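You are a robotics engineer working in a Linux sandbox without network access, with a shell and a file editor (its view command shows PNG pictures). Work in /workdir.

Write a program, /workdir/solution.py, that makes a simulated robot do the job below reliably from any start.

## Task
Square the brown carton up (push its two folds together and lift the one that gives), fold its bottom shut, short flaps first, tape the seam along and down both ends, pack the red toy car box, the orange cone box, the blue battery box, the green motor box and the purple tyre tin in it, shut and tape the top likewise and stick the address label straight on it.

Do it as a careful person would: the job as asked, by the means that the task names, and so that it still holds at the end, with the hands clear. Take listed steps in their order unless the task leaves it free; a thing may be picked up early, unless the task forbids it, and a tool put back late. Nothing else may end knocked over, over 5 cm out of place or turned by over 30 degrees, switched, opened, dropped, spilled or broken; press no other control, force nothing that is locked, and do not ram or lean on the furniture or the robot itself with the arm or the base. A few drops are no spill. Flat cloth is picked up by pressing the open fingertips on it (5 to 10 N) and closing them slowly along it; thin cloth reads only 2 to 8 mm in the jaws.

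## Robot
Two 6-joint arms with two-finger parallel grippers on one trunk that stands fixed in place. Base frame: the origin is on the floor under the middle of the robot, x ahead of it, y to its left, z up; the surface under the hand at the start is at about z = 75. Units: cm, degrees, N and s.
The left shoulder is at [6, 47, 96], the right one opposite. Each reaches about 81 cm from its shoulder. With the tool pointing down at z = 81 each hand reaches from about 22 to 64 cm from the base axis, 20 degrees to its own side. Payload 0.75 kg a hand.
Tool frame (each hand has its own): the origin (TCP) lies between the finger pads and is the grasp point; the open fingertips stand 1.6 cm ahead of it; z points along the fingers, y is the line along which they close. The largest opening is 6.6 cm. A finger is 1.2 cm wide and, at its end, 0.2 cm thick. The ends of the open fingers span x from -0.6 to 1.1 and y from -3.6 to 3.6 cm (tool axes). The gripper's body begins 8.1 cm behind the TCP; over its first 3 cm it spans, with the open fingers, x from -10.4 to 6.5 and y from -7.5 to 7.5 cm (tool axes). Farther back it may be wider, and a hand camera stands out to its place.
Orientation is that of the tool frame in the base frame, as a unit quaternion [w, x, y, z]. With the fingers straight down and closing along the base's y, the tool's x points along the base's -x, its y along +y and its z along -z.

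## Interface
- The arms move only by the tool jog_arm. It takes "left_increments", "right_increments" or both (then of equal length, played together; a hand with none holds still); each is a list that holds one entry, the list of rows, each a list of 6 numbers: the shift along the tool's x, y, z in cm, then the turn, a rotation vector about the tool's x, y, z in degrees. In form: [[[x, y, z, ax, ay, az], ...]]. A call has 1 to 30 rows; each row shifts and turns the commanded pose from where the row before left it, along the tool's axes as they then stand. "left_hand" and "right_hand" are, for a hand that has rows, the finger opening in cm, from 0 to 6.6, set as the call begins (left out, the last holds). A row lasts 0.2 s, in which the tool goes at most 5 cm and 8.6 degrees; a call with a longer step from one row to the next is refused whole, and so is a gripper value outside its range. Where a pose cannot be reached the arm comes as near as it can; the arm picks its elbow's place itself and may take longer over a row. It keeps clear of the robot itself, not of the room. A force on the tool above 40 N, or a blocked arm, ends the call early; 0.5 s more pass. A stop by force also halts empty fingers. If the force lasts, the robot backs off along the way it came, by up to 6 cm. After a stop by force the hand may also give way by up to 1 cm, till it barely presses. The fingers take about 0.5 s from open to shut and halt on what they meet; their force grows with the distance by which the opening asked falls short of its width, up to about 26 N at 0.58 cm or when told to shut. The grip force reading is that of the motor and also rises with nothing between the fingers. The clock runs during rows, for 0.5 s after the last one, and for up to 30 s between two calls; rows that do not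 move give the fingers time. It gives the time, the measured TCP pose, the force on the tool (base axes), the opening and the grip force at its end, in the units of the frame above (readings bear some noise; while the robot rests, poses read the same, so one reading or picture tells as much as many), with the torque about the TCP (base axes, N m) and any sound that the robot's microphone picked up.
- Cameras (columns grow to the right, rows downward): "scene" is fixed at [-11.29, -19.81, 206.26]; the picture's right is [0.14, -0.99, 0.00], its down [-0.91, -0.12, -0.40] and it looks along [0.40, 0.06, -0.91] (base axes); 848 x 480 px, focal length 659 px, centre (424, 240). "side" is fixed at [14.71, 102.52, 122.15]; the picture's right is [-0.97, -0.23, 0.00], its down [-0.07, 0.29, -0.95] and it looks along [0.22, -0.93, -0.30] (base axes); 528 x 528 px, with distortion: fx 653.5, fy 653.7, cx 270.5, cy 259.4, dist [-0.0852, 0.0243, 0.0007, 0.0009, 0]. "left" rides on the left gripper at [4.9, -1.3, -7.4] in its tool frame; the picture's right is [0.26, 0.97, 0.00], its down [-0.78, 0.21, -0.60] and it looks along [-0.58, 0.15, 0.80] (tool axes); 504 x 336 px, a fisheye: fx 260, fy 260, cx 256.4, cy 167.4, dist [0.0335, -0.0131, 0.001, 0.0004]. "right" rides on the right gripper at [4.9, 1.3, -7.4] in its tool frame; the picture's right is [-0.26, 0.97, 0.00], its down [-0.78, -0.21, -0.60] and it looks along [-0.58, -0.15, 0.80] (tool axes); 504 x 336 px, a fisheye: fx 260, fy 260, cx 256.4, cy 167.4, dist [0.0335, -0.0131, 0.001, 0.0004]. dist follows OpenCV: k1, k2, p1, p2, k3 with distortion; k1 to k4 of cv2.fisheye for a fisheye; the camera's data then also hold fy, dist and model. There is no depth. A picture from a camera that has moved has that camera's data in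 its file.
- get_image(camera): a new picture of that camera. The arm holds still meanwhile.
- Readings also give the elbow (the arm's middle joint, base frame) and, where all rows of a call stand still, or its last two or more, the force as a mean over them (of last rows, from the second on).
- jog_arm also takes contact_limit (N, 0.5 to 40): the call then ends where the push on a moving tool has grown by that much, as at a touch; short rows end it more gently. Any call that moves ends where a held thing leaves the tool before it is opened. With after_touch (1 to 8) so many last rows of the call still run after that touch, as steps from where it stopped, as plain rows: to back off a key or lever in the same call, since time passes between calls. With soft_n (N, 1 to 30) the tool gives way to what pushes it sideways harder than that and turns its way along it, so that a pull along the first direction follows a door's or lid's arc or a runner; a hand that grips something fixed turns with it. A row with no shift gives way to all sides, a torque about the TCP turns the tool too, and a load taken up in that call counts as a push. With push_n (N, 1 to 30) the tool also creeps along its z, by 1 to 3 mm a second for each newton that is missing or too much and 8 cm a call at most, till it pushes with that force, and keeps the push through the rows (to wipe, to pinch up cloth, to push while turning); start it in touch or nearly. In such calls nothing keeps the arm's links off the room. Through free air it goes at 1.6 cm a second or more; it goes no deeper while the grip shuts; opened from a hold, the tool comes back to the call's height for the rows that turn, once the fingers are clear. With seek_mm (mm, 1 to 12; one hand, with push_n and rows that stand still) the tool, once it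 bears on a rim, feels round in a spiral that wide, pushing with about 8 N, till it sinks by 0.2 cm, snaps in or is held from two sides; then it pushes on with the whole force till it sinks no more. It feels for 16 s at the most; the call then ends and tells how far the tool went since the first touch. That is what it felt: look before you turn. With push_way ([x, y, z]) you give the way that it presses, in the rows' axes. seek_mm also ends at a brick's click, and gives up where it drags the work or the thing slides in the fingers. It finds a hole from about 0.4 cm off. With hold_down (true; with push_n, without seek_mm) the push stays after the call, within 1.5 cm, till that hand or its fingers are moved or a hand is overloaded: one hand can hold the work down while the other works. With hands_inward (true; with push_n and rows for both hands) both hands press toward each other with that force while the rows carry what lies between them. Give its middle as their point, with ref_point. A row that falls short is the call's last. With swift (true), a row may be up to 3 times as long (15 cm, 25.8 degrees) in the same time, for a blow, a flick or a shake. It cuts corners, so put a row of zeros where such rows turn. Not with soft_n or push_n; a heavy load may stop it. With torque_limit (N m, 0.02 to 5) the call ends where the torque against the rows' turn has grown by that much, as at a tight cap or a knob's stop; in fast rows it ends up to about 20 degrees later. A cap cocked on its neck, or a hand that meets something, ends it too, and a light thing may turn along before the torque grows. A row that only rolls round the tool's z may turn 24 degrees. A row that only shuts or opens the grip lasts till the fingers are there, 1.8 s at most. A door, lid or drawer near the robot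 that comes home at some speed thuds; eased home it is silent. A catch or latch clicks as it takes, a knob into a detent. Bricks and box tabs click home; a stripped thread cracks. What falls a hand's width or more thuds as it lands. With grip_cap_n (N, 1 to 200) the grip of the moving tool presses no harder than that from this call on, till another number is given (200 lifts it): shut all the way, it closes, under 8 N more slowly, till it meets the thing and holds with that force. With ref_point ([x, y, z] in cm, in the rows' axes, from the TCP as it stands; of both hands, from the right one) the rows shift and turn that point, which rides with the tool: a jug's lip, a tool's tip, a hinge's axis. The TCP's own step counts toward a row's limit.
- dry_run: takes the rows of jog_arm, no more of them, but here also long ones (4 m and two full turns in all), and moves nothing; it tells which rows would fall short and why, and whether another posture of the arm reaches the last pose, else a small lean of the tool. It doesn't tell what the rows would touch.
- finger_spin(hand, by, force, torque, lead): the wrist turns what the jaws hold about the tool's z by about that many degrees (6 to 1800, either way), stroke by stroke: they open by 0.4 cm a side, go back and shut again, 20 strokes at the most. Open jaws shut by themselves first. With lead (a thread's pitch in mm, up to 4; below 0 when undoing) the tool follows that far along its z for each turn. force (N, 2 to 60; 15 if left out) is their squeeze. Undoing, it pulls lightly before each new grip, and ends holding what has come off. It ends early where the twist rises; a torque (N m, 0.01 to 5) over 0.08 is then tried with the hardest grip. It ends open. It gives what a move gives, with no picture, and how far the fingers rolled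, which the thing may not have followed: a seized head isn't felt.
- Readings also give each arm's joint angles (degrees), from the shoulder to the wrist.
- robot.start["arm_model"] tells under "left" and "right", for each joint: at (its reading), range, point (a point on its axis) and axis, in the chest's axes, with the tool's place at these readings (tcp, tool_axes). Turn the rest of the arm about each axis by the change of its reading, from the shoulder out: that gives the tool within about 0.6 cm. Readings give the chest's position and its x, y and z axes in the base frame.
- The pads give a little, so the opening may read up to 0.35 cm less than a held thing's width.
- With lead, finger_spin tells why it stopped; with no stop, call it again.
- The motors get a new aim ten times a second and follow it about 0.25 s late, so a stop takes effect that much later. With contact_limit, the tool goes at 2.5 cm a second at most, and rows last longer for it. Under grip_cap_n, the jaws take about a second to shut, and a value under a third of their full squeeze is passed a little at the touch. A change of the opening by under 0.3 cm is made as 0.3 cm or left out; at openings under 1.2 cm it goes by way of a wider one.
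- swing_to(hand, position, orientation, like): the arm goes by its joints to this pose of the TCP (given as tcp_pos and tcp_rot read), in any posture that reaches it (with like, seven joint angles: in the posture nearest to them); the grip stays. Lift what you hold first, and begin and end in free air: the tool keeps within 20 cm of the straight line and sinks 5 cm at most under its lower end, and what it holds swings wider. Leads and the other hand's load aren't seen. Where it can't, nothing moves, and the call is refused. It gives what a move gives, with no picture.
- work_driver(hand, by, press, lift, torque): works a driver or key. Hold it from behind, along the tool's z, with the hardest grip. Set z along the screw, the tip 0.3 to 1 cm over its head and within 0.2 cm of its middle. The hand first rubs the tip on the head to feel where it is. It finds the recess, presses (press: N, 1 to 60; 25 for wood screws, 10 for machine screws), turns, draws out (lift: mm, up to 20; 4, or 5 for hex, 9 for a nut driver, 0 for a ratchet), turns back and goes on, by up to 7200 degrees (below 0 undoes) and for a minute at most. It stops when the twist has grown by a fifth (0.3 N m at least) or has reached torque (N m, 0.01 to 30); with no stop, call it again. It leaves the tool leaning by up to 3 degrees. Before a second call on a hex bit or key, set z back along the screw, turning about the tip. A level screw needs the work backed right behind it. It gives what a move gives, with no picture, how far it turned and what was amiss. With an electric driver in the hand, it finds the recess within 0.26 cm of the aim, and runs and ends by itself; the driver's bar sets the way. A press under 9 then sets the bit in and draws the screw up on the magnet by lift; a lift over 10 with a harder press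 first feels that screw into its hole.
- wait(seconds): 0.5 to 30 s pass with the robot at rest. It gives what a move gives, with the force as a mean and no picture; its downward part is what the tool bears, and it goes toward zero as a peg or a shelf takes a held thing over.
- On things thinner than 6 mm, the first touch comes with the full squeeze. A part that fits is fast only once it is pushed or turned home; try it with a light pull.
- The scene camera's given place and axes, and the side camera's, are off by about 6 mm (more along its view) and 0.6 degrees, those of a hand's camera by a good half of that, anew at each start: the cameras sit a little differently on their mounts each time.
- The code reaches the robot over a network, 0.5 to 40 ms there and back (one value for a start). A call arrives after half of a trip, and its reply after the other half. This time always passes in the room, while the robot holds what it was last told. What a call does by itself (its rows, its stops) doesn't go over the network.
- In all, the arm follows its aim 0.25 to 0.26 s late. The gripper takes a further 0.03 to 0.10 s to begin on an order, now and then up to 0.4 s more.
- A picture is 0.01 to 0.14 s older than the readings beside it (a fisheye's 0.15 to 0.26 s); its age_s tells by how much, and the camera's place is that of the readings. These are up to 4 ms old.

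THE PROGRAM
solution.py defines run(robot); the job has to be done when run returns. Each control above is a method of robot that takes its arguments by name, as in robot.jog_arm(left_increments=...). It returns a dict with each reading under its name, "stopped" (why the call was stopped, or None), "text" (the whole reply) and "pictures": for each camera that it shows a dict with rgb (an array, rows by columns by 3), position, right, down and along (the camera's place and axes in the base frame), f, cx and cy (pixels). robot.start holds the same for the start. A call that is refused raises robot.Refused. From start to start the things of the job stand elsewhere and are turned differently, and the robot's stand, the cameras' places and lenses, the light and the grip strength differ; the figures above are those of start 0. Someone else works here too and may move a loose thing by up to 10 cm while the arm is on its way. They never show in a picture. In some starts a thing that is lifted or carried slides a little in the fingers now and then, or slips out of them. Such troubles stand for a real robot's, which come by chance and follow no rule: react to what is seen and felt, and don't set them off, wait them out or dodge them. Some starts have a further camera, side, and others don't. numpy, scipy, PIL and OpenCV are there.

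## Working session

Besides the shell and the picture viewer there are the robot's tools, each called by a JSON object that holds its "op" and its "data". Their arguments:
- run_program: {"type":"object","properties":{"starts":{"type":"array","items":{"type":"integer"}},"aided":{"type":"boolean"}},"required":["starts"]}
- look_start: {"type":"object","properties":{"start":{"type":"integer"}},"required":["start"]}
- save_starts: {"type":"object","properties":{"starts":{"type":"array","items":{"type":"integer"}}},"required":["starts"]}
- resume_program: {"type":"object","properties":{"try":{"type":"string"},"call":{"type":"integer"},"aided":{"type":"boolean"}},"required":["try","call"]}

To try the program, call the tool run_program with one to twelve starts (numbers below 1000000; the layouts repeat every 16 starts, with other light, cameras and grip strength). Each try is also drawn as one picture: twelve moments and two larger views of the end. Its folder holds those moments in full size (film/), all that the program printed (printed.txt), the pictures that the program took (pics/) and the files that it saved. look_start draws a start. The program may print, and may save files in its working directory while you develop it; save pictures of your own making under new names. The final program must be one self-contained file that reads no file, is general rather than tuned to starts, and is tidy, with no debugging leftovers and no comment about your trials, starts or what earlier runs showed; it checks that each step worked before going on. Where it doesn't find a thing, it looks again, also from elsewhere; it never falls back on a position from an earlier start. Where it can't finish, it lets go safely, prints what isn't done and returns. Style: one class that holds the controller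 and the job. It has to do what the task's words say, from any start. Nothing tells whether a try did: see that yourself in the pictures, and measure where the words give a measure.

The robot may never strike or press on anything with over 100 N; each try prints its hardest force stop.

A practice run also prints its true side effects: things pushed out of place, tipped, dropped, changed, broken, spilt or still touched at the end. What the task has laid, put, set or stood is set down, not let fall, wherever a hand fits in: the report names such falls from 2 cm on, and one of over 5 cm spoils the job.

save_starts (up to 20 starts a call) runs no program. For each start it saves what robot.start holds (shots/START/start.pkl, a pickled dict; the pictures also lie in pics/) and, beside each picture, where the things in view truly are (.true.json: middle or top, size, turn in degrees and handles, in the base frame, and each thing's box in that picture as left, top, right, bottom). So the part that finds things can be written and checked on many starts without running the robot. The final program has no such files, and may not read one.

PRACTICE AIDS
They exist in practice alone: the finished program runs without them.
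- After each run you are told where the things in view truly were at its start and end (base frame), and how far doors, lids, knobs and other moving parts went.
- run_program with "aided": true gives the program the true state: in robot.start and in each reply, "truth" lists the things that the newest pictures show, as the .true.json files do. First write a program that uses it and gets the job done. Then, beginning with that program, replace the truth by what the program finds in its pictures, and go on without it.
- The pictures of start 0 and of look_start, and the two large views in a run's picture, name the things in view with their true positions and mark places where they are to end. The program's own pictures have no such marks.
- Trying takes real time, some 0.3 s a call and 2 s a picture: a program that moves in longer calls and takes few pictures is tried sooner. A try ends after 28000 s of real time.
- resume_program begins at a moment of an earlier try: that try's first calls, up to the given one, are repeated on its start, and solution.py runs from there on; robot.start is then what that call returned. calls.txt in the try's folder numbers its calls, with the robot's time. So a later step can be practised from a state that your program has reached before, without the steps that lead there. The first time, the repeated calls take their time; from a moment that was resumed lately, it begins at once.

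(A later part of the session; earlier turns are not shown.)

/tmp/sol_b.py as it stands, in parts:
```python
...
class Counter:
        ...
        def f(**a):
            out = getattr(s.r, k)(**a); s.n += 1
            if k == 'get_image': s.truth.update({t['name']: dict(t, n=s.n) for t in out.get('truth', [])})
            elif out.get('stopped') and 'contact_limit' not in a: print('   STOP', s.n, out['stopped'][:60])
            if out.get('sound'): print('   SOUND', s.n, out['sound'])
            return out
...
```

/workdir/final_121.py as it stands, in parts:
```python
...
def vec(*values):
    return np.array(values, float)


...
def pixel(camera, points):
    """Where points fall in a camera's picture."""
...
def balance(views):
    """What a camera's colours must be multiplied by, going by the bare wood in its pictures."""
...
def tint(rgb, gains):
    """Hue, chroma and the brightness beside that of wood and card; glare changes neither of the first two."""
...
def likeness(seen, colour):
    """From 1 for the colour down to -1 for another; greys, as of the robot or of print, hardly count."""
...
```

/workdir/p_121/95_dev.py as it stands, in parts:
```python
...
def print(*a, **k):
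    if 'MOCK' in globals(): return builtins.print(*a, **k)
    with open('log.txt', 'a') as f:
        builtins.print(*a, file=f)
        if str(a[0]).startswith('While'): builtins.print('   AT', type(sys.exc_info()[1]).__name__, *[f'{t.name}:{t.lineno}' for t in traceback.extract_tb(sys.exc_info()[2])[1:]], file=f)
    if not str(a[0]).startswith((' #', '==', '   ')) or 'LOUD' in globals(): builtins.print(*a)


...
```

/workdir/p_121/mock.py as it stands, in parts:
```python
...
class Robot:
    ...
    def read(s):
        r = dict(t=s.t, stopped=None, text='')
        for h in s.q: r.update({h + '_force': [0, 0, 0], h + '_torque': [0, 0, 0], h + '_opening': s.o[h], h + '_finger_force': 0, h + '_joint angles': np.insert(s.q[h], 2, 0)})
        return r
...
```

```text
start 327: the program ran to its end; ended at 2060 s after 1054 calls; force stops 1, the hardest at 40 N; side effects: none; picture: runs/121_start327/film.png
truly, at the start (base frame, cm): brown carton middle [43.2, -3.4, 75.2], turned -74.0 degrees; red toy car box middle [32.9, 17.5, 77.2], turned -9.0 degrees; brown carton inside top [38.9, -4.6, 82.8], turned -74.0 degrees; orange cone box middle [33.7, 24.9, 77.0], turned -9.0 degrees; blue battery box middle [37.9, 31.2, 77.2], turned -9.0 degrees; green motor box middle [44.9, 24.1, 76.9], turned -9.0 degrees; purple tyre tin middle [44.0, 16.2, 77.2], turned -9.0 degrees; address label middle [60.9, 18.4, 82.5], turned -97.0 degrees; brown carton left bottom flap middle [34.1, -2.3, 75.8], turned to 0.0 degrees (shut 90.0, open 0.0); brown carton front bottom flap middle [34.7, -5.8, 75.2], turned to 0.0 degrees (shut 90.0, open 0.0); brown carton left wall middle [42.3, 0.0, 75.8], turned to 2.0 degrees (shut 90.0, open 0.0); brown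 carton back bottom flap middle [38.7, -20.2, 76.1], turned to 0.0 degrees (shut 90.0, open 0.0); brown carton back wall middle [47.2, -17.9, 76.1], turned to 178.0 degrees (shut 90.0, open 0.0); brown carton left top flap middle [50.5, 2.2, 75.8], turned to 0.0 degrees (shut 90.0, open 0.0); brown carton front top flap middle [51.8, -1.0, 75.2], turned to 0.0 degrees (shut 90.0, open 0.0); brown carton right bottom flap middle [40.0, -23.5, 75.4], turned to -0.0 degrees (shut 90.0, open 0.0)
truly, at the end (base frame, cm): brown carton middle [42.2, -4.0, 80.2], turned -10.0 degrees; red toy car box middle [47.1, -10.2, 77.5], turned 81.0 degrees; brown carton inside top [40.9, -11.5, 75.8], turned -10.0 degrees; orange cone box middle [36.5, -7.4, 77.3], turned -104.0 degrees; blue battery box middle [41.9, -7.5, 77.1], turned -100.0 degrees; green motor box middle [35.2, -14.4, 77.2], turned -100.0 degrees; purple tyre tin middle [41.0, -15.0, 77.1], turned -11.0 degrees; address label middle [41.2, -9.4, 85.6], turned -100.0 degrees; brown carton left top flap middle [34.0, -10.1, 84.9], turned to 90.0 degrees (shut 90.0, open 0.0); brown carton left wall middle [30.2, -9.6, 80.2], turned to 87.4 degrees (shut 90.0, open 0.0); brown carton back top flap middle [40.8, -15.4, 85.3], turned to 89.5 degrees (shut 90.0, open 0.0); brown carton back wall middle [40.2, -19.2, 80.2], turned to 92.6 degrees (shut 90.0, open 0.0); grey order tray middle [38.7, 23.5, 75.6], turned -9.0 degrees; brown carton left bottom flap middle [34.0, -10.1, 75.5], turned to 89.7 degrees (shut 90.0, open 0.0); brown carton front top flap middle [41.6, -7.7, 85.3], turned to 90.3 degrees (shut 90.0, open 0.0)
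truly, parts that move: brown carton left bottom flap turns from 90 (shut) to 0 (open) degrees: 0 at the start, 0 to 104.6 on the way, 89.7 at the end; brown carton front bottom flap turns from 90 (shut) to 0 (open) degrees: 0 at the start, -3.5 to 90.4 on the way, 90 at the end; brown carton left wall turns from 90 (shut) to 0 (open) degrees: 2 at the start, 2 to 90.5 on the way, 87.4 at the end; brown carton back bottom flap turns from 90 (shut) to 0 (open) degrees: 0 at the start, -1.5 to 90.3 on the way, 90 at the end; brown carton back wall turns from 90 (shut) to 0 (open) degrees: 178 at the start, 89.5 to 178 on the way, 92.6 at the end; brown carton left top flap turns from 90 (shut) to 0 (open) degrees: 0 at the start, 0 to 113.7 on the way, 90 at the end; brown carton front top flap turns from 90 (shut) to 0 (open) degrees: 0 at the start, -5.8 to 90.4 on the way, 90.3 at the end; brown carton right bottom flap turns from 90 (shut) to 0 (open) degrees: -0 at the start, -0 to 109.4 on the way, 89.7 at the end
While packing the red box: the carton has been moved
While packing the blue box: the blue box is not between the fingers
While packing the blue box: an arm was stopped on its way (stopped in row 1 (right hand): the force on the tool passed its limit at 40 N (the readings are from after the stop); the commanded pose is now the measured one)
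The parcel is packed, taped and labelled.

start 328: the program ran to its end; ended at 1434 s after 743 calls; force stops 0; side effects: none; picture: runs/121_start328/film.png
truly, at the start (base frame, cm): brown carton middle [37.6, -4.0, 75.2], turned -58.0 degrees; red toy car box middle [27.7, 29.3, 77.2], turned -90.0 degrees; brown carton inside top [33.8, -6.3, 82.8], turned -58.0 degrees; orange cone box middle [35.1, 29.7, 77.0], turned -90.0 degrees; blue battery box middle [42.0, 26.5, 77.2], turned -90.0 degrees; green motor box middle [36.1, 18.5, 76.9], turned -90.0 degrees; purple tyre tin middle [28.1, 18.1, 77.2], turned -90.0 degrees; address label middle [56.8, 17.8, 82.5], turned -97.0 degrees; brown carton left wall middle [35.7, -1.0, 75.8], turned to 2.0 degrees (shut 90.0, open 0.0); brown carton left bottom flap middle [28.5, -5.4, 75.8], turned to 0.0 degrees (shut 90.0, open 0.0); brown carton front bottom flap middle [30.0, -8.6, 75.2], turned to 0.0 degrees (shut 90.0, open 0.0); brown carton left top flap middle [43.0, 3.5, 75.8], turned to 0.0 degrees (shut 90.0, open 0.0); brown carton front top flap middle [45.1, 0.7, 75.2], turned to 0.0 degrees (shut 90.0, open 0.0); brown carton back wall middle [45.4, -16.7, 76.1], turned to 178.0 degrees (shut 90.0, open 0.0); brown carton back bottom flap middle [37.9, -21.4, 76.1], turned to 0.0 degrees (shut 90.0, open 0.0); grey order tray middle [34.5, 24.5, 75.6], turned -90.0 degrees
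truly, at the end (base frame, cm): brown carton middle [39.5, -4.6, 80.2], turned -12.0 degrees; red toy car box middle [44.1, -10.2, 77.5], turned 79.0 degrees; brown carton inside top [37.9, -12.1, 75.8], turned -12.0 degrees; orange cone box middle [33.7, -8.0, 77.3], turned 76.0 degrees; blue battery box middle [39.2, -8.4, 77.1], turned -102.0 degrees; green motor box middle [32.2, -15.3, 77.2], turned -101.0 degrees; purple tyre tin middle [37.8, -16.4, 77.1], turned -30.0 degrees; address label middle [38.7, -10.2, 85.6], turned -102.0 degrees; brown carton left top flap middle [31.0, -10.4, 84.9], turned to 90.0 degrees (shut 90.0, open 0.0); brown carton left wall middle [27.3, -9.8, 80.2], turned to 87.4 degrees (shut 90.0, open 0.0); brown carton back top flap middle [37.7, -16.0, 85.3], turned to 89.6 degrees (shut 90.0, open 0.0); brown carton back wall middle [36.9, -19.7, 80.2], turned to 92.6 degrees (shut 90.0, open 0.0); grey order tray middle [34.5, 24.5, 75.6], turned -90.0 degrees; brown carton left bottom flap middle [31.0, -10.4, 75.5], turned to 89.7 degrees (shut 90.0, open 0.0); brown carton front top flap middle [38.7, -8.3, 85.3], turned to 90.3 degrees (shut 90.0, open 0.0); brown carton back bottom flap middle [37.7, -16.0, 75.2], turned to 90.0 degrees (shut 90.0, open 0.0)
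truly, parts that move: brown carton left wall turns from 90 (shut) to 0 (open) degrees: 2 at the start, 2 to 91.2 on the way, 87.4 at the end; brown carton left bottom flap turns from 90 (shut) to 0 (open) degrees: 0 at the start, 0 to 106.8 on the way, 89.7 at the end; brown carton front bottom flap turns from 90 (shut) to 0 (open) degrees: 0 at the start, -2.7 to 90.4 on the way, 90 at the end; brown carton left top flap turns from 90 (shut) to 0 (open) degrees: 0 at the start, 0 to 112.6 on the way, 90 at the end; brown carton front top flap turns from 90 (shut) to 0 (open) degrees: 0 at the start, -2.8 to 90.4 on the way, 90.3 at the end; brown carton back wall turns from 90 (shut) to 0 (open) degrees: 178 at the start, 88.8 to 178 on the way, 92.6 at the end; brown carton back bottom flap turns from 90 (shut) to 0 (open) degrees: 0 at the start, -3 to 90.4 on the way, 90 at the end; brown carton right bottom flap turns from 90 (shut) to 0 (open) degrees: -0 at the start, -0 to 109.6 on the way, 89.7 at the end
The parcel is packed, taped and labelled.

start 330: the program ran to its end; ended at 1904 s after 948 calls; force stops 1, the hardest at 40 N; side effects: none; picture: runs/121_start330/film.png
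truly, at the start (base frame, cm): brown carton middle [50.0, -8.7, 75.2], turned -95.0 degrees; red toy car box middle [49.0, 25.5, 77.2], turned -179.0 degrees; brown carton inside top [45.6, -8.3, 82.8], turned -95.0 degrees; orange cone box middle [49.5, 18.1, 77.0], turned -179.0 degrees; blue battery box middle [46.5, 11.1, 77.2], turned -179.0 degrees; green motor box middle [38.4, 16.9, 76.9], turned -179.0 degrees; purple tyre tin middle [37.8, 24.9, 77.2], turned -179.0 degrees; address label middle [61.9, 7.8, 82.5], turned -93.0 degrees; brown carton left bottom flap middle [41.9, -4.5, 75.8], turned to 0.0 degrees (shut 90.0, open 0.0); brown carton front bottom flap middle [41.2, -7.9, 75.2], turned to 0.0 degrees (shut 90.0, open 0.0); brown carton back bottom flap middle [39.8, -22.8, 76.1], turned to 0.0 degrees (shut 90.0, open 0.0); brown carton left wall middle [50.3, -5.2, 75.8], turned to 2.0 degrees (shut 90.0, open 0.0); brown carton right bottom flap middle [39.9, -26.4, 75.4], turned to -0.0 degrees (shut 90.0, open 0.0); brown carton back wall middle [48.6, -23.6, 76.1], turned to 178.0 degrees (shut 90.0, open 0.0); brown carton left top flap middle [58.8, -6.0, 75.8], turned to 0.0 degrees (shut 90.0, open 0.0); brown carton front top flap middle [58.8, -9.5, 75.2], turned to 0.0 degrees (shut 90.0, open 0.0)
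truly, at the end (base frame, cm): brown carton middle [42.9, -4.5, 80.2], turned -15.0 degrees; red toy car box middle [47.9, -10.5, 77.5], turned 75.0 degrees; brown carton inside top [40.9, -11.9, 75.8], turned -15.0 degrees; orange cone box middle [36.4, -6.8, 77.3], turned 72.0 degrees; blue battery box middle [42.4, -7.8, 77.1], turned -104.0 degrees; green motor box middle [34.7, -14.5, 77.2], turned 72.0 degrees; purple tyre tin middle [40.1, -16.0, 77.1], turned 49.0 degrees; address label middle [41.4, -9.5, 85.7], turned -105.0 degrees; brown carton left top flap middle [33.9, -10.0, 84.9], turned to 90.0 degrees (shut 90.0, open 0.0); brown carton left wall middle [30.2, -9.0, 80.2], turned to 89.1 degrees (shut 90.0, open 0.0); brown carton back top flap middle [40.1, -15.7, 85.3], turned to 89.5 degrees (shut 90.0, open 0.0); brown carton back wall middle [39.1, -19.4, 80.2], turned to 90.9 degrees (shut 90.0, open 0.0); brown carton left bottom flap middle [33.9, -10.0, 75.5], turned to 89.7 degrees (shut 90.0, open 0.0); brown carton front top flap middle [41.9, -8.2, 85.3], turned to 90.3 degrees (shut 90.0, open 0.0)
truly, parts that move: brown carton left bottom flap turns from 90 (shut) to 0 (open) degrees: 0 at the start, 0 to 108.6 on the way, 89.7 at the end; brown carton front bottom flap turns from 90 (shut) to 0 (open) degrees: 0 at the start, -3.8 to 90.4 on the way, 90 at the end; brown carton back bottom flap turns from 90 (shut) to 0 (open) degrees: 0 at the start, -1.4 to 90.4 on the way, 90 at the end; brown carton left wall turns from 90 (shut) to 0 (open) degrees: 2 at the start, 2 to 91.2 on the way, 89.1 at the end; brown carton right bottom flap turns from 90 (shut) to 0 (open) degrees: -0 at the start, -0 to 108.3 on the way, 89.7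 at the end; brown carton back wall turns from 90 (shut) to 0 (open) degrees: 178 at the start, 88.8 to 178 on the way, 90.9 at the end; brown carton left top flap turns from 90 (shut) to 0 (open) degrees: 0 at the start, 0 to 110.6 on the way, 90 at the end; brown carton front top flap turns from 90 (shut) to 0 (open) degrees: 0 at the start, -2.9 to 90.4 on the way, 90.3 at the end
While taping its bottom: the tape gun has slipped
While taping its top: an arm was stopped on its way (stopped in row 1 (right hand): the force on the tool passed its limit at 40 N (the readings are from after the stop); the commanded pose is now the measured one)
The parcel is packed, taped and labelled.

start 332: the program ran to its end; ended at 656 s after 328 calls; force stops 0; side effects: none; picture: runs/121_start332/film.png
truly, at the start (base frame, cm): brown carton middle [51.6, -11.4, 75.2], turned -95.0 degrees; red toy car box middle [42.7, 24.3, 77.2], turned -90.0 degrees; brown carton inside top [47.1, -11.0, 82.8], turned -95.0 degrees; orange cone box middle [50.1, 24.7, 77.0], turned -90.0 degrees; blue battery box middle [57.0, 21.5, 77.2], turned -90.0 degrees; green motor box middle [51.1, 13.5, 76.9], turned -90.0 degrees; purple tyre tin middle [43.1, 13.1, 77.2], turned -90.0 degrees; address label middle [68.2, 12.8, 82.5], turned -85.0 degrees; brown carton left bottom flap middle [43.4, -7.2, 75.8], turned to 0.0 degrees (shut 90.0, open 0.0); brown carton front bottom flap middle [42.7, -10.7, 75.2], turned to 0.0 degrees (shut 90.0, open 0.0); grey order tray middle [49.5, 19.5, 75.6], turned -90.0 degrees; brown carton back bottom flap middle [41.5, -25.6, 76.1], turned to 0.0 degrees (shut 90.0, open 0.0); brown carton left wall middle [51.8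, -7.9, 75.8], turned to 2.0 degrees (shut 90.0, open 0.0); brown carton right bottom flap middle [41.6, -29.1, 75.4], turned to -0.0 degrees (shut 90.0, open 0.0); brown carton back wall middle [50.4, -26.3, 76.1], turned to 178.0 degrees (shut 90.0, open 0.0); brown carton right wall middle [50.1, -29.8, 75.4], turned to 2.0 degrees (shut 90.0, open 0.0)
truly, at the end (base frame, cm): brown carton middle [47.8, -4.5, 87.6], turned 152.0 degrees; red toy car box middle [42.7, 24.3, 77.2], turned -90.0 degrees; brown carton inside top [44.3, -11.3, 92.1], turned 152.0 degrees; orange cone box middle [50.1, 24.7, 77.0], turned -90.0 degrees; blue battery box middle [57.0, 21.5, 77.2], turned -90.0 degrees; green motor box middle [51.1, 13.5, 76.9], turned -90.0 degrees; purple tyre tin middle [43.1, 13.1, 77.2], turned -90.0 degrees; address label middle [68.2, 12.8, 82.5], turned -85.0 degrees; brown carton back wall middle [40.1, -17.8, 87.6], turned to 92.6 degrees (shut 90.0, open 0.0); brown carton right bottom flap middle [37.4, -7.8, 92.3], turned to 90.0 degrees (shut 90.0, open 0.0); brown carton right wall middle [34.1, -5.9, 87.6], turned to 87.4 degrees (shut 90.0, open 0.0); brown carton back bottom flap middle [41.9, -14.4, 92.7], turned to 90.1 degrees (shut 90.0, open 0.0); brown carton back top flap middle [40.1, -17.7, 78.8], turned to 0.7 degrees (shut 90.0, open 0.0); brown carton right top flap middle [34.1, -5.9, 79.2], turned to -0.0 degrees (shut 90.0, open 0.0)
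truly, parts that move: brown carton left bottom flap turns from 90 (shut) to 0 (open) degrees: 0 at the start, 0 to 112.8 on the way, 90 at the end; brown carton front bottom flap turns from 90 (shut) to 0 (open) degrees: 0 at the start, -2.9 to 90.3 on the way, 90.3 at the end; brown carton back bottom flap turns from 90 (shut) to 0 (open) degrees: 0 at the start, -5.7 to 90.3 on the way, 90.1 at the end; brown carton left wall turns from 90 (shut) to 0 (open) degrees: 2 at the start, 2 to 89.2 on the way, 87.4 at the end; brown carton right bottom flap turns from 90 (shut) to 0 (open) degrees: -0 at the start, -0 to 105.9 on the way, 90 at the end; brown carton back wall turns from 90 (shut) to 0 (open) degrees: 178 at the start, 90.8 to 178 on the way, 92.6 at the end; brown carton right wall turns from 90 (shut) to 0 (open) degrees: 2 at the start, 2 to 89.2 on the way, 87.4 at the end; brown carton left top flap turns from 90 (shut) to 0 (open) degrees: 0 at the start, 0 to 0 on the way, 0 at the end
While taping its bottom: the left hand cannot reach [46. -7. 96.]
While taping its bottom: the left hand cannot reach [ 45. -10.  97.]
While taping its bottom: the left hand cannot reach [ 45. -10.  97.]
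While taping its bottom: the left hand cannot reach [ 45. -10.  97.]
While taping its bottom: the left hand cannot reach [ 45. -10.  97.]
Not done: taping its bottom, turning it over, packing the red box, packing the orange box, packing the blue box, packing the green box, packing the purple tin, folding its top shut, taping its top, sticking the label on

start 333: the program ran to its end; ended at 1928 s after 975 calls; force stops 0; side effects: none; picture: runs/121_start333/film.png
truly, at the start (base frame, cm): brown carton middle [40.5, -11.5, 75.2], turned -84.0 degrees; red toy car box middle [32.7, 24.3, 77.2], turned -90.0 degrees; brown carton inside top [36.0, -11.9, 82.8], turned -84.0 degrees; orange cone box middle [40.1, 24.7, 77.0], turned -90.0 degrees; blue battery box middle [47.0, 21.5, 77.2], turned -90.0 degrees; green motor box middle [41.1, 13.5, 76.9], turned -90.0 degrees; purple tyre tin middle [33.1, 13.1, 77.2], turned -90.0 degrees; address label middle [60.9, 12.3, 82.5], turned -89.0 degrees; brown carton left bottom flap middle [31.7, -8.8, 75.8], turned to 0.0 degrees (shut 90.0, open 0.0); brown carton left wall middle [40.1, -8.0, 75.8], turned to 2.0 degrees (shut 90.0, open 0.0); grey order tray middle [39.5, 19.5, 75.6], turned -90.0 degrees; brown carton front bottom flap middle [31.6, -12.3, 75.2], turned to 0.0 degrees (shut 90.0, open 0.0); brown carton left top flap middle [48.6, -7.1, 75.8], turned to 0.0 degrees (shut 90.0, open 0.0); brown carton front top flap middle [49.3, -10.6, 75.2], turned to 0.0 degrees (shut 90.0, open 0.0); brown carton back bottom flap middle [33.0, -27.2, 76.1], turned to 0.0 degrees (shut 90.0, open 0.0); brown carton back wall middle [41.9, -26.4, 76.1], turned to 178.0 degrees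 (shut 90.0, open 0.0)
truly, at the end (base frame, cm): brown carton middle [42.5, -5.2, 80.2], turned -12.0 degrees; red toy car box middle [47.4, -10.9, 77.5], turned -99.0 degrees; brown carton inside top [40.8, -12.7, 75.8], turned -12.0 degrees; orange cone box middle [36.3, -7.9, 77.3], turned 78.0 degrees; blue battery box middle [42.1, -8.6, 77.1], turned -103.0 degrees; green motor box middle [35.1, -15.4, 77.2], turned -101.0 degrees; purple tyre tin middle [40.6, -16.9, 77.1], turned 111.0 degrees; address label middle [41.3, -10.8, 85.7], turned -103.0 degrees; brown carton left top flap middle [34.0, -11.0, 84.9], turned to 90.0 degrees (shut 90.0, open 0.0); brown carton left wall middle [30.2, -10.4, 80.2], turned to 87.4 degrees (shut 90.0, open 0.0); brown carton back top flap middle [40.6, -16.6, 85.5], turned to 87.7 degrees (shut 90.0, open 0.0); brown carton back wall middle [39.8, -20.3, 80.2], turned to 92.6 degrees (shut 90.0, open 0.0); brown carton left bottom flap middle [34.0, -11.0, 75.5], turned to 89.7 degrees (shut 90.0, open 0.0); grey order tray middle [39.5, 19.5, 75.6], turned -90.0 degrees; brown carton front top flap middle [41.6, -8.9, 85.3], turned to 90.3 degrees (shut 90.0, open 0.0)
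truly, parts that move: brown carton left bottom flap turns from 90 (shut) to 0 (open) degrees: 0 at the start, 0 to 109.9 on the way, 89.7 at the end; brown carton left wall turns from 90 (shut) to 0 (open) degrees: 2 at the start, 2 to 91.3 on the way, 87.4 at the end; brown carton front bottom flap turns from 90 (shut) to 0 (open) degrees: 0 at the start, -2.8 to 90.4 on the way, 90 at the end; brown carton left top flap turns from 90 (shut) to 0 (open) degrees: 0 at the start, 0 to 110.5 on the way, 90 at the end; brown carton front top flap turns from 90 (shut) to 0 (open) degrees: 0 at the start, -2 to 90.4 on the way, 90.3 at the end; brown carton back bottom flap turns from 90 (shut) to 0 (open) degrees: 0 at the start, -2.6 to 90.3 on the way, 90 at the end; brown carton back wall turns from 90 (shut) to 0 (open) degrees: 178 at the start, 88.7 to 178 on the way, 92.6 at the end; brown carton right bottom flap turns from 90 (shut) to 0 (open) degrees: -0 at the start, -0 to 110 on the way, 89.7 at the end
The parcel is packed, taped and labelled.

start 335: the program ran to its end; ended at 1325 s after 669 calls; force stops 0; side effects: red toy car box was let fall 4 cm into its place; picture: runs/121_start335/film.png
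truly, at the start (base frame, cm): brown carton middle [43.4, -22.5, 75.2], turned -112.0 degrees; red toy car box middle [44.9, 7.0, 77.2], turned 96.0 degrees; brown carton inside top [39.2, -20.9, 82.8], turned -112.0 degrees; orange cone box middle [37.6, 5.8, 77.0], turned 96.0 degrees; blue battery box middle [30.4, 8.2, 77.2], turned 96.0 degrees; green motor box middle [35.3, 16.8, 76.9], turned 96.0 degrees; purple tyre tin middle [43.3, 18.1, 77.2], turned 96.0 degrees; address label middle [57.7, 2.5, 82.5], turned -87.0 degrees; brown carton left bottom flap middle [36.8, -16.1, 75.8], turned to 0.0 degrees (shut 90.0, open 0.0); brown carton front bottom flap middle [35.1, -19.2, 75.2], turned to 0.0 degrees (shut 90.0, open 0.0); grey order tray middle [37.6, 11.0, 75.6], turned 96.0 degrees; brown carton left wall middle [44.7, -19.3, 75.8], turned to 2.0 degrees (shut 90.0, open 0.0); brown carton back bottom flap middle [29.6, -33.2, 76.1], turned to 0.0 degrees (shut 90.0, open 0.0); brown carton back wall middle [37.8, -36.5, 76.1], turned to 178.0 degrees (shut 90.0, open 0.0); brown carton left top flap middle [52.6, -22.4, 75.8], turned to 0.0 degrees (shut 90.0, open 0.0); brown carton right bottom flap middle [28.6, -36.6, 75.4], turned to -0.0 degrees (shut 90.0, open 0.0)
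truly, at the end (base frame, cm): brown carton middle [42.4, -8.2, 80.2], turned -8.0 degrees; red toy car box middle [47.6, -14.0, 77.5], turned 82.0 degrees; brown carton inside top [41.3, -15.8, 75.8], turned -8.0 degrees; orange cone box middle [36.5, -11.6, 77.3], turned 81.0 degrees; blue battery box middle [42.4, -11.8, 77.1], turned 82.0 degrees; green motor box middle [35.6, -19.2, 77.2], turned 82.0 degrees; purple tyre tin middle [41.3, -20.1, 77.1], turned -24.0 degrees; address label middle [41.8, -13.3, 85.6], turned -98.0 degrees; brown carton left top flap middle [34.2, -14.8, 84.9], turned to 90.0 degrees (shut 90.0, open 0.0); brown carton left wall middle [30.4, -14.3, 80.2], turned to 89.2 degrees (shut 90.0, open 0.0); brown carton back top flap middle [41.0, -19.7, 85.3], turned to 89.5 degrees (shut 90.0, open 0.0); brown carton back wall middle [40.5, -23.5, 80.2], turned to 90.8 degrees (shut 90.0, open 0.0); brown carton left bottom flap middle [34.2, -14.8, 75.5], turned to 89.7 degrees (shut 90.0, open 0.0); brown carton front top flap middle [41.9, -12.0, 85.3], turned to 90.3 degrees (shut 90.0, open 0.0); brown carton back bottom flap middle [41.0, -19.7, 75.2], turned to 90.0 degrees (shut 90.0, open 0.0); grey order tray middle [37.6, 11.0, 75.6], turned 96.0 degrees
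truly, parts that move: brown carton left bottom flap turns from 90 (shut) to 0 (open) degrees: 0 at the start, 0 to 107.5 on the way, 89.7 at the end; brown carton front bottom flap turns from 90 (shut) to 0 (open) degrees: 0 at the start, -3 to 90.4 on the way, 90 at the end; brown carton left wall turns from 90 (shut) to 0 (open) degrees: 2 at the start, 2 to 90.9 on the way, 89.2 at the end; brown carton back bottom flap turns from 90 (shut) to 0 (open) degrees: 0 at the start, -1.5 to 90.4 on the way, 90 at the end; brown carton back wall turns from 90 (shut) to 0 (open) degrees: 178 at the start, 89.1 to 178 on the way, 90.8 at the end; brown carton left top flap turns from 90 (shut) to 0 (open) degrees: 0 at the start, 0 to 111.5 on the way, 90 at the end; brown carton right bottom flap turns from 90 (shut) to 0 (open) degrees: -0 at the start, -0 to 109.1 on the way, 89.7 at the end; reverse button slides from 0 (shut) to 2 (open) mm: -0 at the start, -0 to -0 on the way, -0 at the end
The parcel is packed, taped and labelled.
```

```bash
cd /workdir; ls runs/121_start322 runs/121_start322/pics | head -120 | tr '\n' ' '; echo; sed -n 40,100p runs/121_start322/calls.txt | cut -c1-150
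```

```text
runs/121_start322: calls.txt film film.png pics printed.txt solution.py  runs/121_start322/pics: 000_left.json 000_left.png 000_right.json 000_right.png 000_scene.json 000_scene.png 000_side.json 000_side.png 002_scene.json 002_scene.png 003_scene.json 003_scene.png 007_left.json 007_left.png 011_left.json 011_left.png 015_left.json 015_left.png 019_left.json 019_left.png 023_left.json 023_left.png 028_right.json 028_right.png 032_right.json 032_right.png 036_right.json 036_right.png 040_right.json 040_right.png 044_right.json 044_right.png 048_right.json 048_right.png 052_scene.json 052_scene.png 054_scene.json 054_scene.png 056_right.json 056_right.png 064_scene.json 064_scene.png 066_right.json 066_right.png 099_scene.json 099_scene.png 101_left.json 101_left.png 103_right.json 103_right.png 107_scene.json 107_scene.png 121_scene.json 121_scene.png 123_scene.json 123_scene.png 125_left.json 125_left.png 127_right.json 127_right.png 131_scene.json 131_scene.png 142_scene.json 142_scene.png 144_scene.json 144_scene.png 146_left.json 146_left.png 148_right.json 148_right.png 151_scene.json 151_scene.png 164_scene.json 164_scene.png 166_scene.json 166_scene.png 168_left.json 168_left.png 170_right.json 170_right.png 173_scene.json 173_scene.png 186_scene.json 186_scene.png 188_scene.json 188_scene.png 190_left.json 190_left.png 192_right.json 192_right.png 195_scene.json 195_scene.png 
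40 84.9 s get_image
41 88.8 s jog_arm
42 88.9 s get_image
43 89.9 s wait
44 90.0 s get_image
45 94.4 s jog_arm
46 96.3 s jog_arm
47 98.1 s jog_arm
48 99.8 s jog_arm
49 103.8 s jog_arm
50 103.9 s get_image
51 104.9 s wait
52 105.0 s get_image
53 112.0 s jog_arm
54 113.1 s jog_arm
55 114.8 s jog_arm
56 116.3 s jog_arm
57 117.7 s jog_arm
58 118.9 s jog_arm
59 119.8 s jog_arm
60 120.6 s jog_arm
61 121.3 s jog_arm
62 122.1 s jog_arm
63 122.8 s jog_arm
64 123.6 s jog_arm
65 125.7 s jog_arm
66 128.3 s jog_arm
67 130.7 s jog_arm
68 135.3 s jog_arm
69 137.2 s jog_arm
70 139.4 s jog_arm
71 145.6 s jog_arm
72 146.8 s jog_arm
73 149.7 s jog_arm
74 153.3 s jog_arm
75 156.4 s jog_arm
76 163.2 s jog_arm
77 164.7 s jog_arm
78 164.8 s get_image
79 165.8 s wait
80 165.9 s get_image
81 166.9 s wait
82 166.9 s get_image
83 174.5 s jog_arm
84 177.3 s jog_arm
85 177.3 s get_image
86 179.2 s jog_arm
87 180.6 s jog_arm
88 182.1 s wait
89 183.4 s jog_arm
90 184.8 s jog_arm
91 186.3 s jog_arm
92 187.5 s jog_arm
93 190.7 s jog_arm
94 197.3 s jog_arm
95 199.7 s jog_arm
96 200.9 s jog_arm
97 200.9 s get_image
98 204.5 s jog_arm
99 204.6 s get_image
100 205.6 s wait
```

View /workdir/runs/121_start322/film.png

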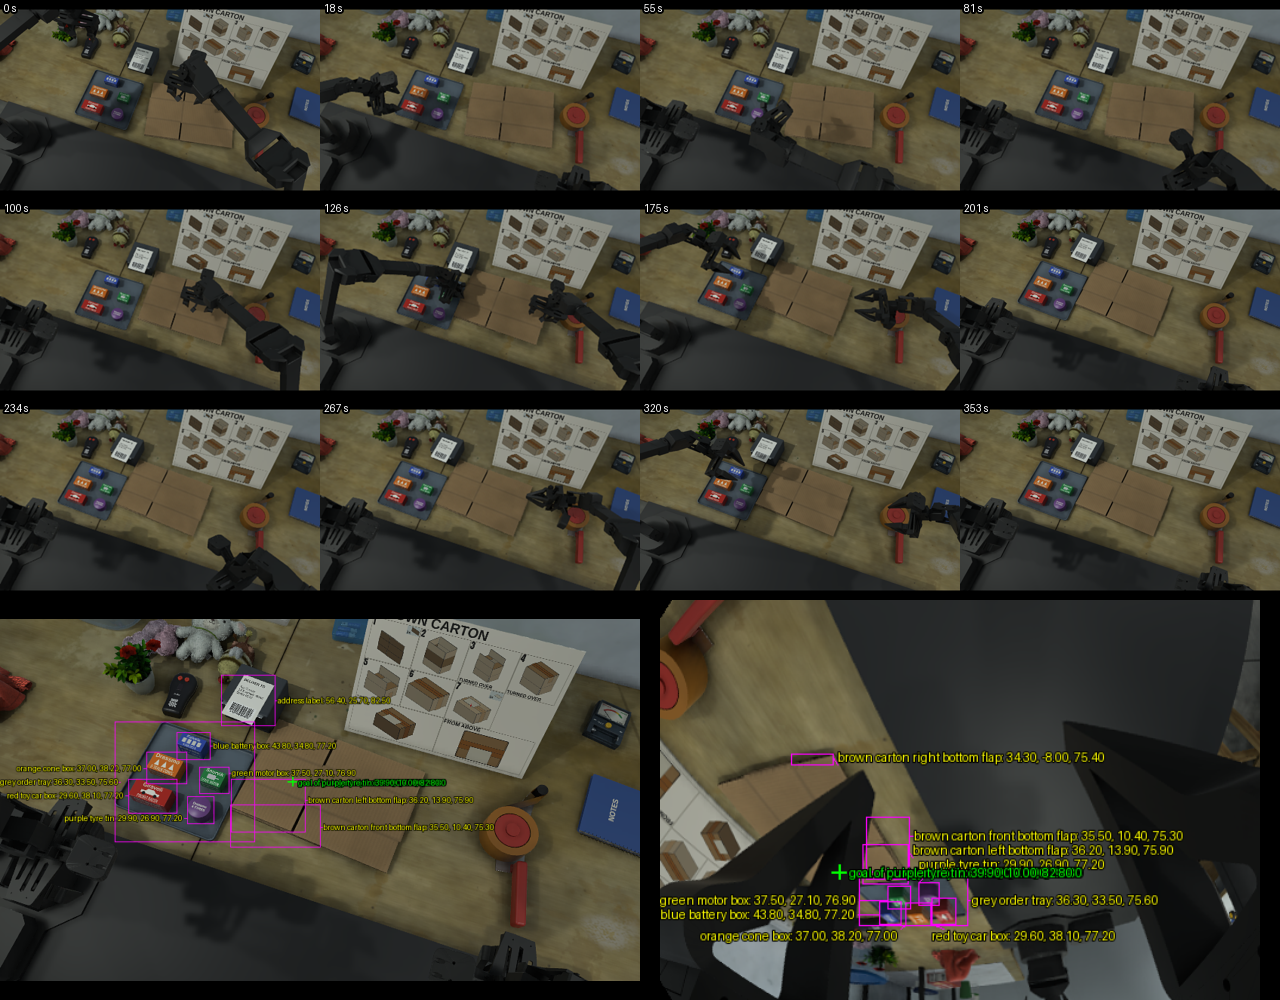

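```bash
cd /workdir; ls runs/121_start322/film; grep -hE "at folds|pushed|#[0-9]+ arc|#[0-9]+ held" runs/120*/log.txt | grep -vE "held.*r\[.*xx" | awk '/at folds|pushed/' | cut -c1-120 | head -26; ls runs/121_start325/pics/*_right.png | tail -22 | tr '\n' ' '; python - <<'E'
import cv2,glob,numpy as np
fs=sorted(glob.glob('/workdir/runs/121_start325/pics/*.png'))
r=[f for f in fs if 'right' in f]; s=[f for f in fs if 'scene' in f]
print([f[-13:] for f in fs[-75:]])
E
```

```text
00_0s.png
01_18s.png
02_55s.png
03_81s.png
04_100s.png
05_126s.png
06_175s.png
07_201s.png
08_234s.png
09_267s.png
10_320s.png
11_353s.png
 #62 at folds {'left': 0.08, 'right': 0.08} 0.37 37.66 l[0.2 0.  0.3] r[ 0.6 -0.8  0.1]  
 #64 pushed -4.23 l[ 0.  -0.2  0.4] r[ 0.3 -0.1  0.1]  
 #87 at folds {'left': 0.12, 'right': 0.04} 0.49 37.53 l[0.3 0.  0.3] r[ 0.7 -0.7  0.2]  
 #89 pushed -1.63 l[0.7 0.9 0.2] r[ 1.2 -1.5  0.5]  
 #63 at folds {'left': -0.28, 'right': -0.1} 0.7 37.48 l[0.1 0.2 0.4] r[ 0.5 -0.5  0.1]  
 #65 pushed -1.77 l[0.7 1.  0.3] r[ 0.7 -1.4  0.6]  
 #65 at folds {'left': -0.09, 'right': 0.04} 1.24 37.1 l[0.3 0.3 0.3] r[ 0.8 -0.8  0.2]  
 #67 pushed -1.73 l[0.9 1.  0.3] r[ 1.2 -1.6  0.6]  
 #64 at folds {'left': -0.13, 'right': 0.08} 0.81 37.31 l[0.1 0.1 0.4] r[ 0.3 -0.8 -0.1]  
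 #66 pushed -1.74 l[0.7 0.8 0.3] r[ 0.8 -1.6  0.4]  
 #67 at folds {'left': 0.0, 'right': -0.09} 0.61 37.5 l[0.2 0.1 0.3] r[ 0.6 -0.6  0.3]  
 #69 pushed -1.78 l[1.  0.9 0.3] r[ 0.8 -1.4  0.7]  
 #62 at folds {'left': 0.03, 'right': 0.01} 0.69 37.37 l[0.1 0.1 0.3] r[ 0.3 -0.5 -0. ]  
 #64 pushed -1.73 l[0.8 0.9 0.3] r[ 0.9 -1.5  0.4]  
 #63 at folds {'left': -0.14, 'right': -0.06} 0.59 37.5 l[0.3 0.1 0.3] r[ 0.6 -0.6  0.2]  
 #65 pushed -1.81 l[0.7 0.8 0.4] r[ 0.9 -1.5  0.5]  
 #63 at folds {'left': -0.17, 'right': 0.03} 0.53 37.48 l[0.1 0.  0.3] r[ 0.5 -0.7  0. ]  
 #65 pushed -1.78 l[0.5 0.8 0.3] r[ 0.9 -1.4  0.6]  
 #55 at folds {'left': 0.2, 'right': -0.03} 0.73 37.44 l[0.3 0.2 0.4] r[ 0.4 -0.9  0. ]  
 #57 pushed -1.73 l[0.4 0.9 0.3] r[ 0.9 -1.7  0.5]  
 #64 at folds {'left': -0.25, 'right': 0.06} 0.75 37.19 l[ 0.1 -0.1  0.3] r[ 0.5 -0.9  0.1]  
 #66 pushed -1.63 l[0.7 0.7 0.3] r[ 0.7 -1.6  0.5]  
 #62 at folds {'left': -0.08, 'right': 0.11} 0.5 37.53 l[0.3 0.  0.3] r[ 0.4 -0.7  0.2]  
 #64 pushed -1.81 l[0.7 0.7 0.3] r[ 0.8 -1.4  0.6]  
 #64 at folds {'left': -0.21, 'right': 0.02} 0.9 37.36 l[0.3 0.2 0.3] r[ 0.4 -0.7  0.1]  
 #66 pushed -1.78 l[0.8 1.  0.2] r[ 0.8 -1.4  0.6]  
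runs/121_start325/pics/479_right.png runs/121_start325/pics/484_right.png runs/121_start325/pics/499_right.png runs/121_start325/pics/506_right.png runs/121_start325/pics/511_right.png runs/121_start325/pics/516_right.png runs/121_start325/pics/521_right.png runs/121_start325/pics/536_right.png runs/121_start325/pics/543_right.png runs/121_start325/pics/548_right.png runs/121_start325/pics/553_right.png runs/121_start325/pics/558_right.png runs/121_start325/pics/573_right.png runs/121_start325/pics/580_right.png runs/121_start325/pics/585_right.png runs/121_start325/pics/590_right.png runs/121_start325/pics/595_right.png runs/121_start325/pics/610_right.png runs/121_start325/pics/617_right.png runs/121_start325/pics/622_right.png runs/121_start325/pics/627_right.png runs/121_start325/pics/632_right.png ['376_right.png', '380_right.png', '381_scene.png', '388_scene.png', '407_right.png', '409_scene.png', '/412_left.png', '413_scene.png', '431_scene.png', '/433_left.png', '435_right.png', '439_right.png', '440_scene.png', '447_scene.png', '464_right.png', '466_scene.png', '469_right.png', '471_scene.png', '474_right.png', '476_scene.png', '479_right.png', '481_scene.png', '484_right.png', '493_scene.png', '495_scene.png', '/497_left.png', '499_right.png', '501_scene.png', '503_scene.png', '506_right.png', '508_scene.png', '511_right.png', '513_scene.png', '516_right.png', '518_scene.png', '521_right.png', '530_scene.png', '532_scene.png', '/534_left.png', '536_right.png', '538_scene.png', '540_scene.png', '543_right.png', '545_scene.png', '548_right.png', '550_scene.png', '553_right.png', '555_scene.png', '558_right.png', '567_scene.png', '569_scene.png', '/571_left.png', '573_right.png', '575_scene.png', '577_scene.png', '580_right.png', '582_scene.png', '585_right.png',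 '587_scene.png', '590_right.png', '592_scene.png', '595_right.png', '604_scene.png', '606_scene.png', '/608_left.png', '610_right.png', '612_scene.png', '614_scene.png', '617_right.png', '619_scene.png', '622_right.png', '624_scene.png', '627_right.png', '629_scene.png', '632_right.png']
```

View /workdir/runs/121_start332/film.png

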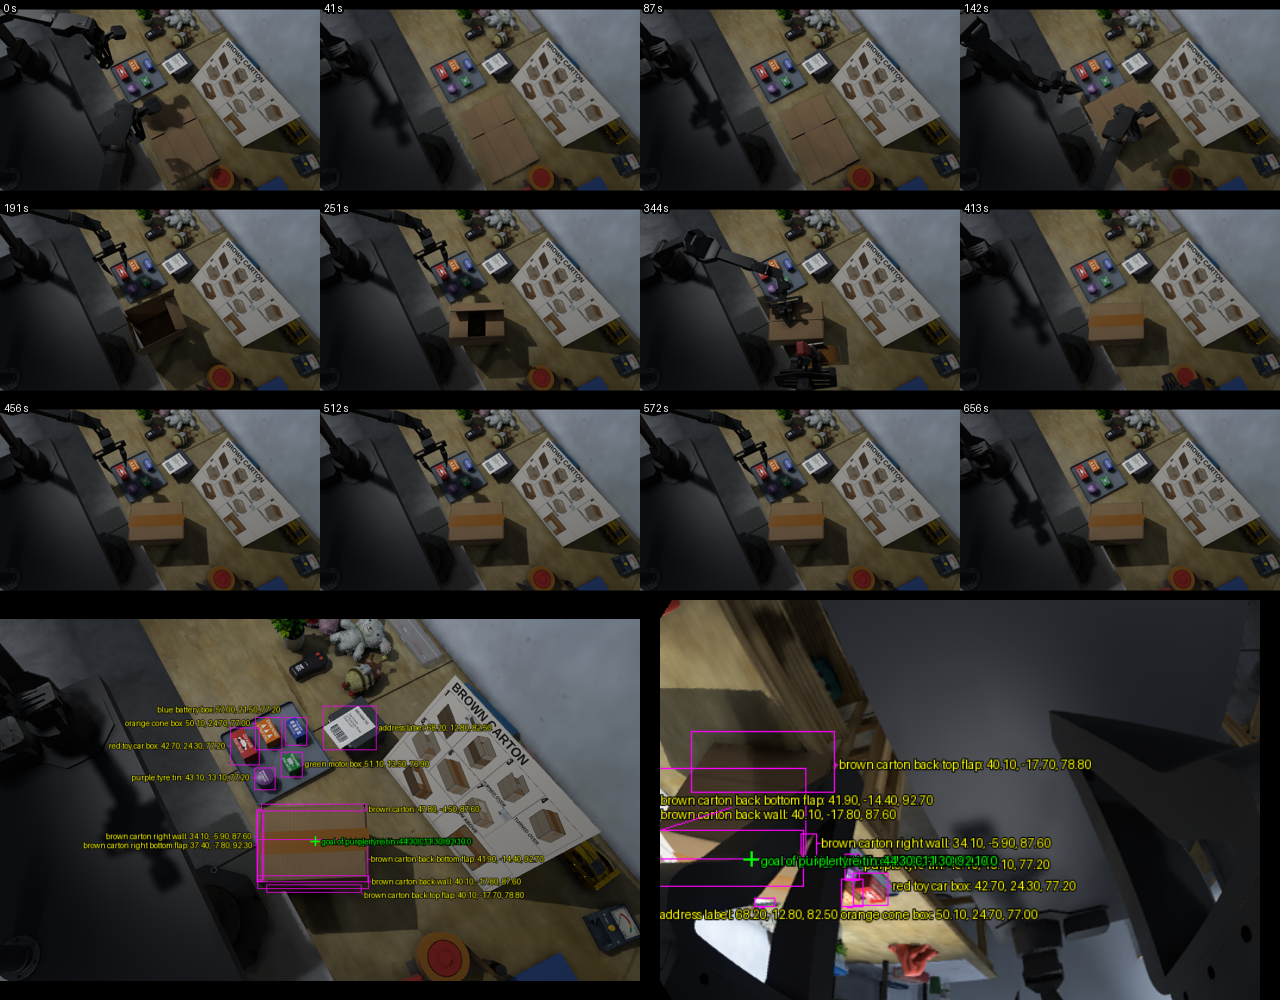

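View /workdir/runs/121_start325/film.png

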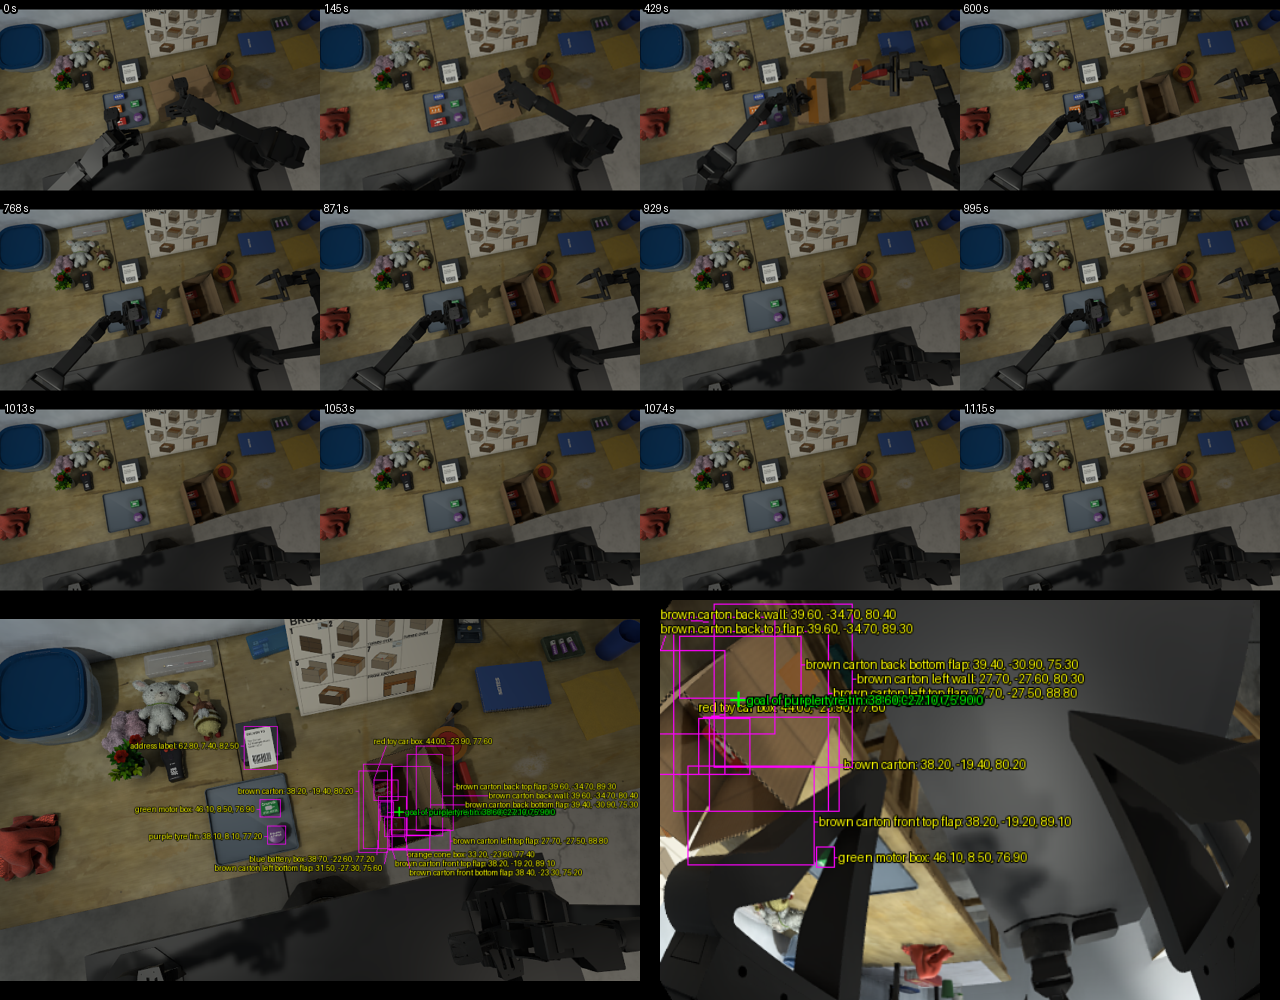

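```bash
cd /workdir; cat > s/g26.py <<'E'
import cv2,json,numpy as np
g={}; exec(open('/workdir/final_121.py').read(),g); globals().update({k:v for k,v in g.items() if not k.startswith('__')})
def load(run,n):
    j=json.load(open(f'/workdir/runs/{run}/pics/{n}.json')); j['rgb']=cv2.imread(f'/workdir/runs/{run}/pics/{n}.png')[...,::-1].copy(); return j
if __name__=='__main__':
  run='121_start325'
  import glob
  print({k:v for k,v in load(run,'464_right').items() if k!='rgb'})
  def prep(j):
    j['position']=np.array(j['position']); j['axes']=np.column_stack([j['right'],j['down'],j['along']]); j['clear']=1; return j
  cal=[prep(load(run,f[-13:-4])) for f in sorted(glob.glob(f'/workdir/runs/{run}/pics/*_right.png'))[1:7]]
  gains=balance(cal); print(gains)
  ims=[]
  for n in ('464_right','469_right','479_right'):
    j=prep(load(run,n)); j['tint']=tint(j['rgb'],gains); L=likeness(j,'blue')
    at=pixel(j,vec(38.7,-22.6,79)).astype(int); print(n,at)
    sl=np.s_[at[1]-6:at[1]+6,at[0]-6:at[0]+6]
    print(np.median(j['rgb'][sl].reshape(-1,3),0),[np.percentile(t[sl],(10,50,90)).round(2) for t in j['tint']])
    ims.append(np.vstack([np.clip(j['rgb']*1.5,0,255).astype('uint8'),cv2.cvtColor(((L+1)*127).astype('uint8'),cv2.COLOR_GRAY2RGB)]))
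  cv2.imwrite('/workdir/v/a.png',np.hstack(ims)[...,::-1])
E
python s/g26.py
```

```text
{'position': [35.34, -33.08, 107.87], 'right': [-0.5065, 0.8498, 0.1464], 'down': [0.812, 0.4127, 0.4127], 'along': [0.2903, 0.3279, -0.8989], 'f': 260.0, 'cx': 256.4, 'cy': 167.4, 'fy': 260.0, 'dist': [0.0335, -0.0131, 0.001, 0.0004], 'model': 'fisheye', 'age_s': 0.194}
[1.01540282 1.         1.02669432]
464_right [281 126]
[52. 48. 44.] [array([-87.02, -11.26,  41.29]), array([0.1 , 0.19, 0.33]), array([0.38, 0.58, 0.7 ])]
469_right [264 115]
[31.5 31.  35. ] [array([-95.38, -79.84,  38.1 ]), array([0.08, 0.17, 0.37]), array([0.21, 0.3 , 0.43])]
479_right [263 128]
[129. 104.  72.] [array([46.84, 49.17, 50.87]), array([0.37, 0.38, 0.39]), array([0.9 , 0.95, 0.97])]
```

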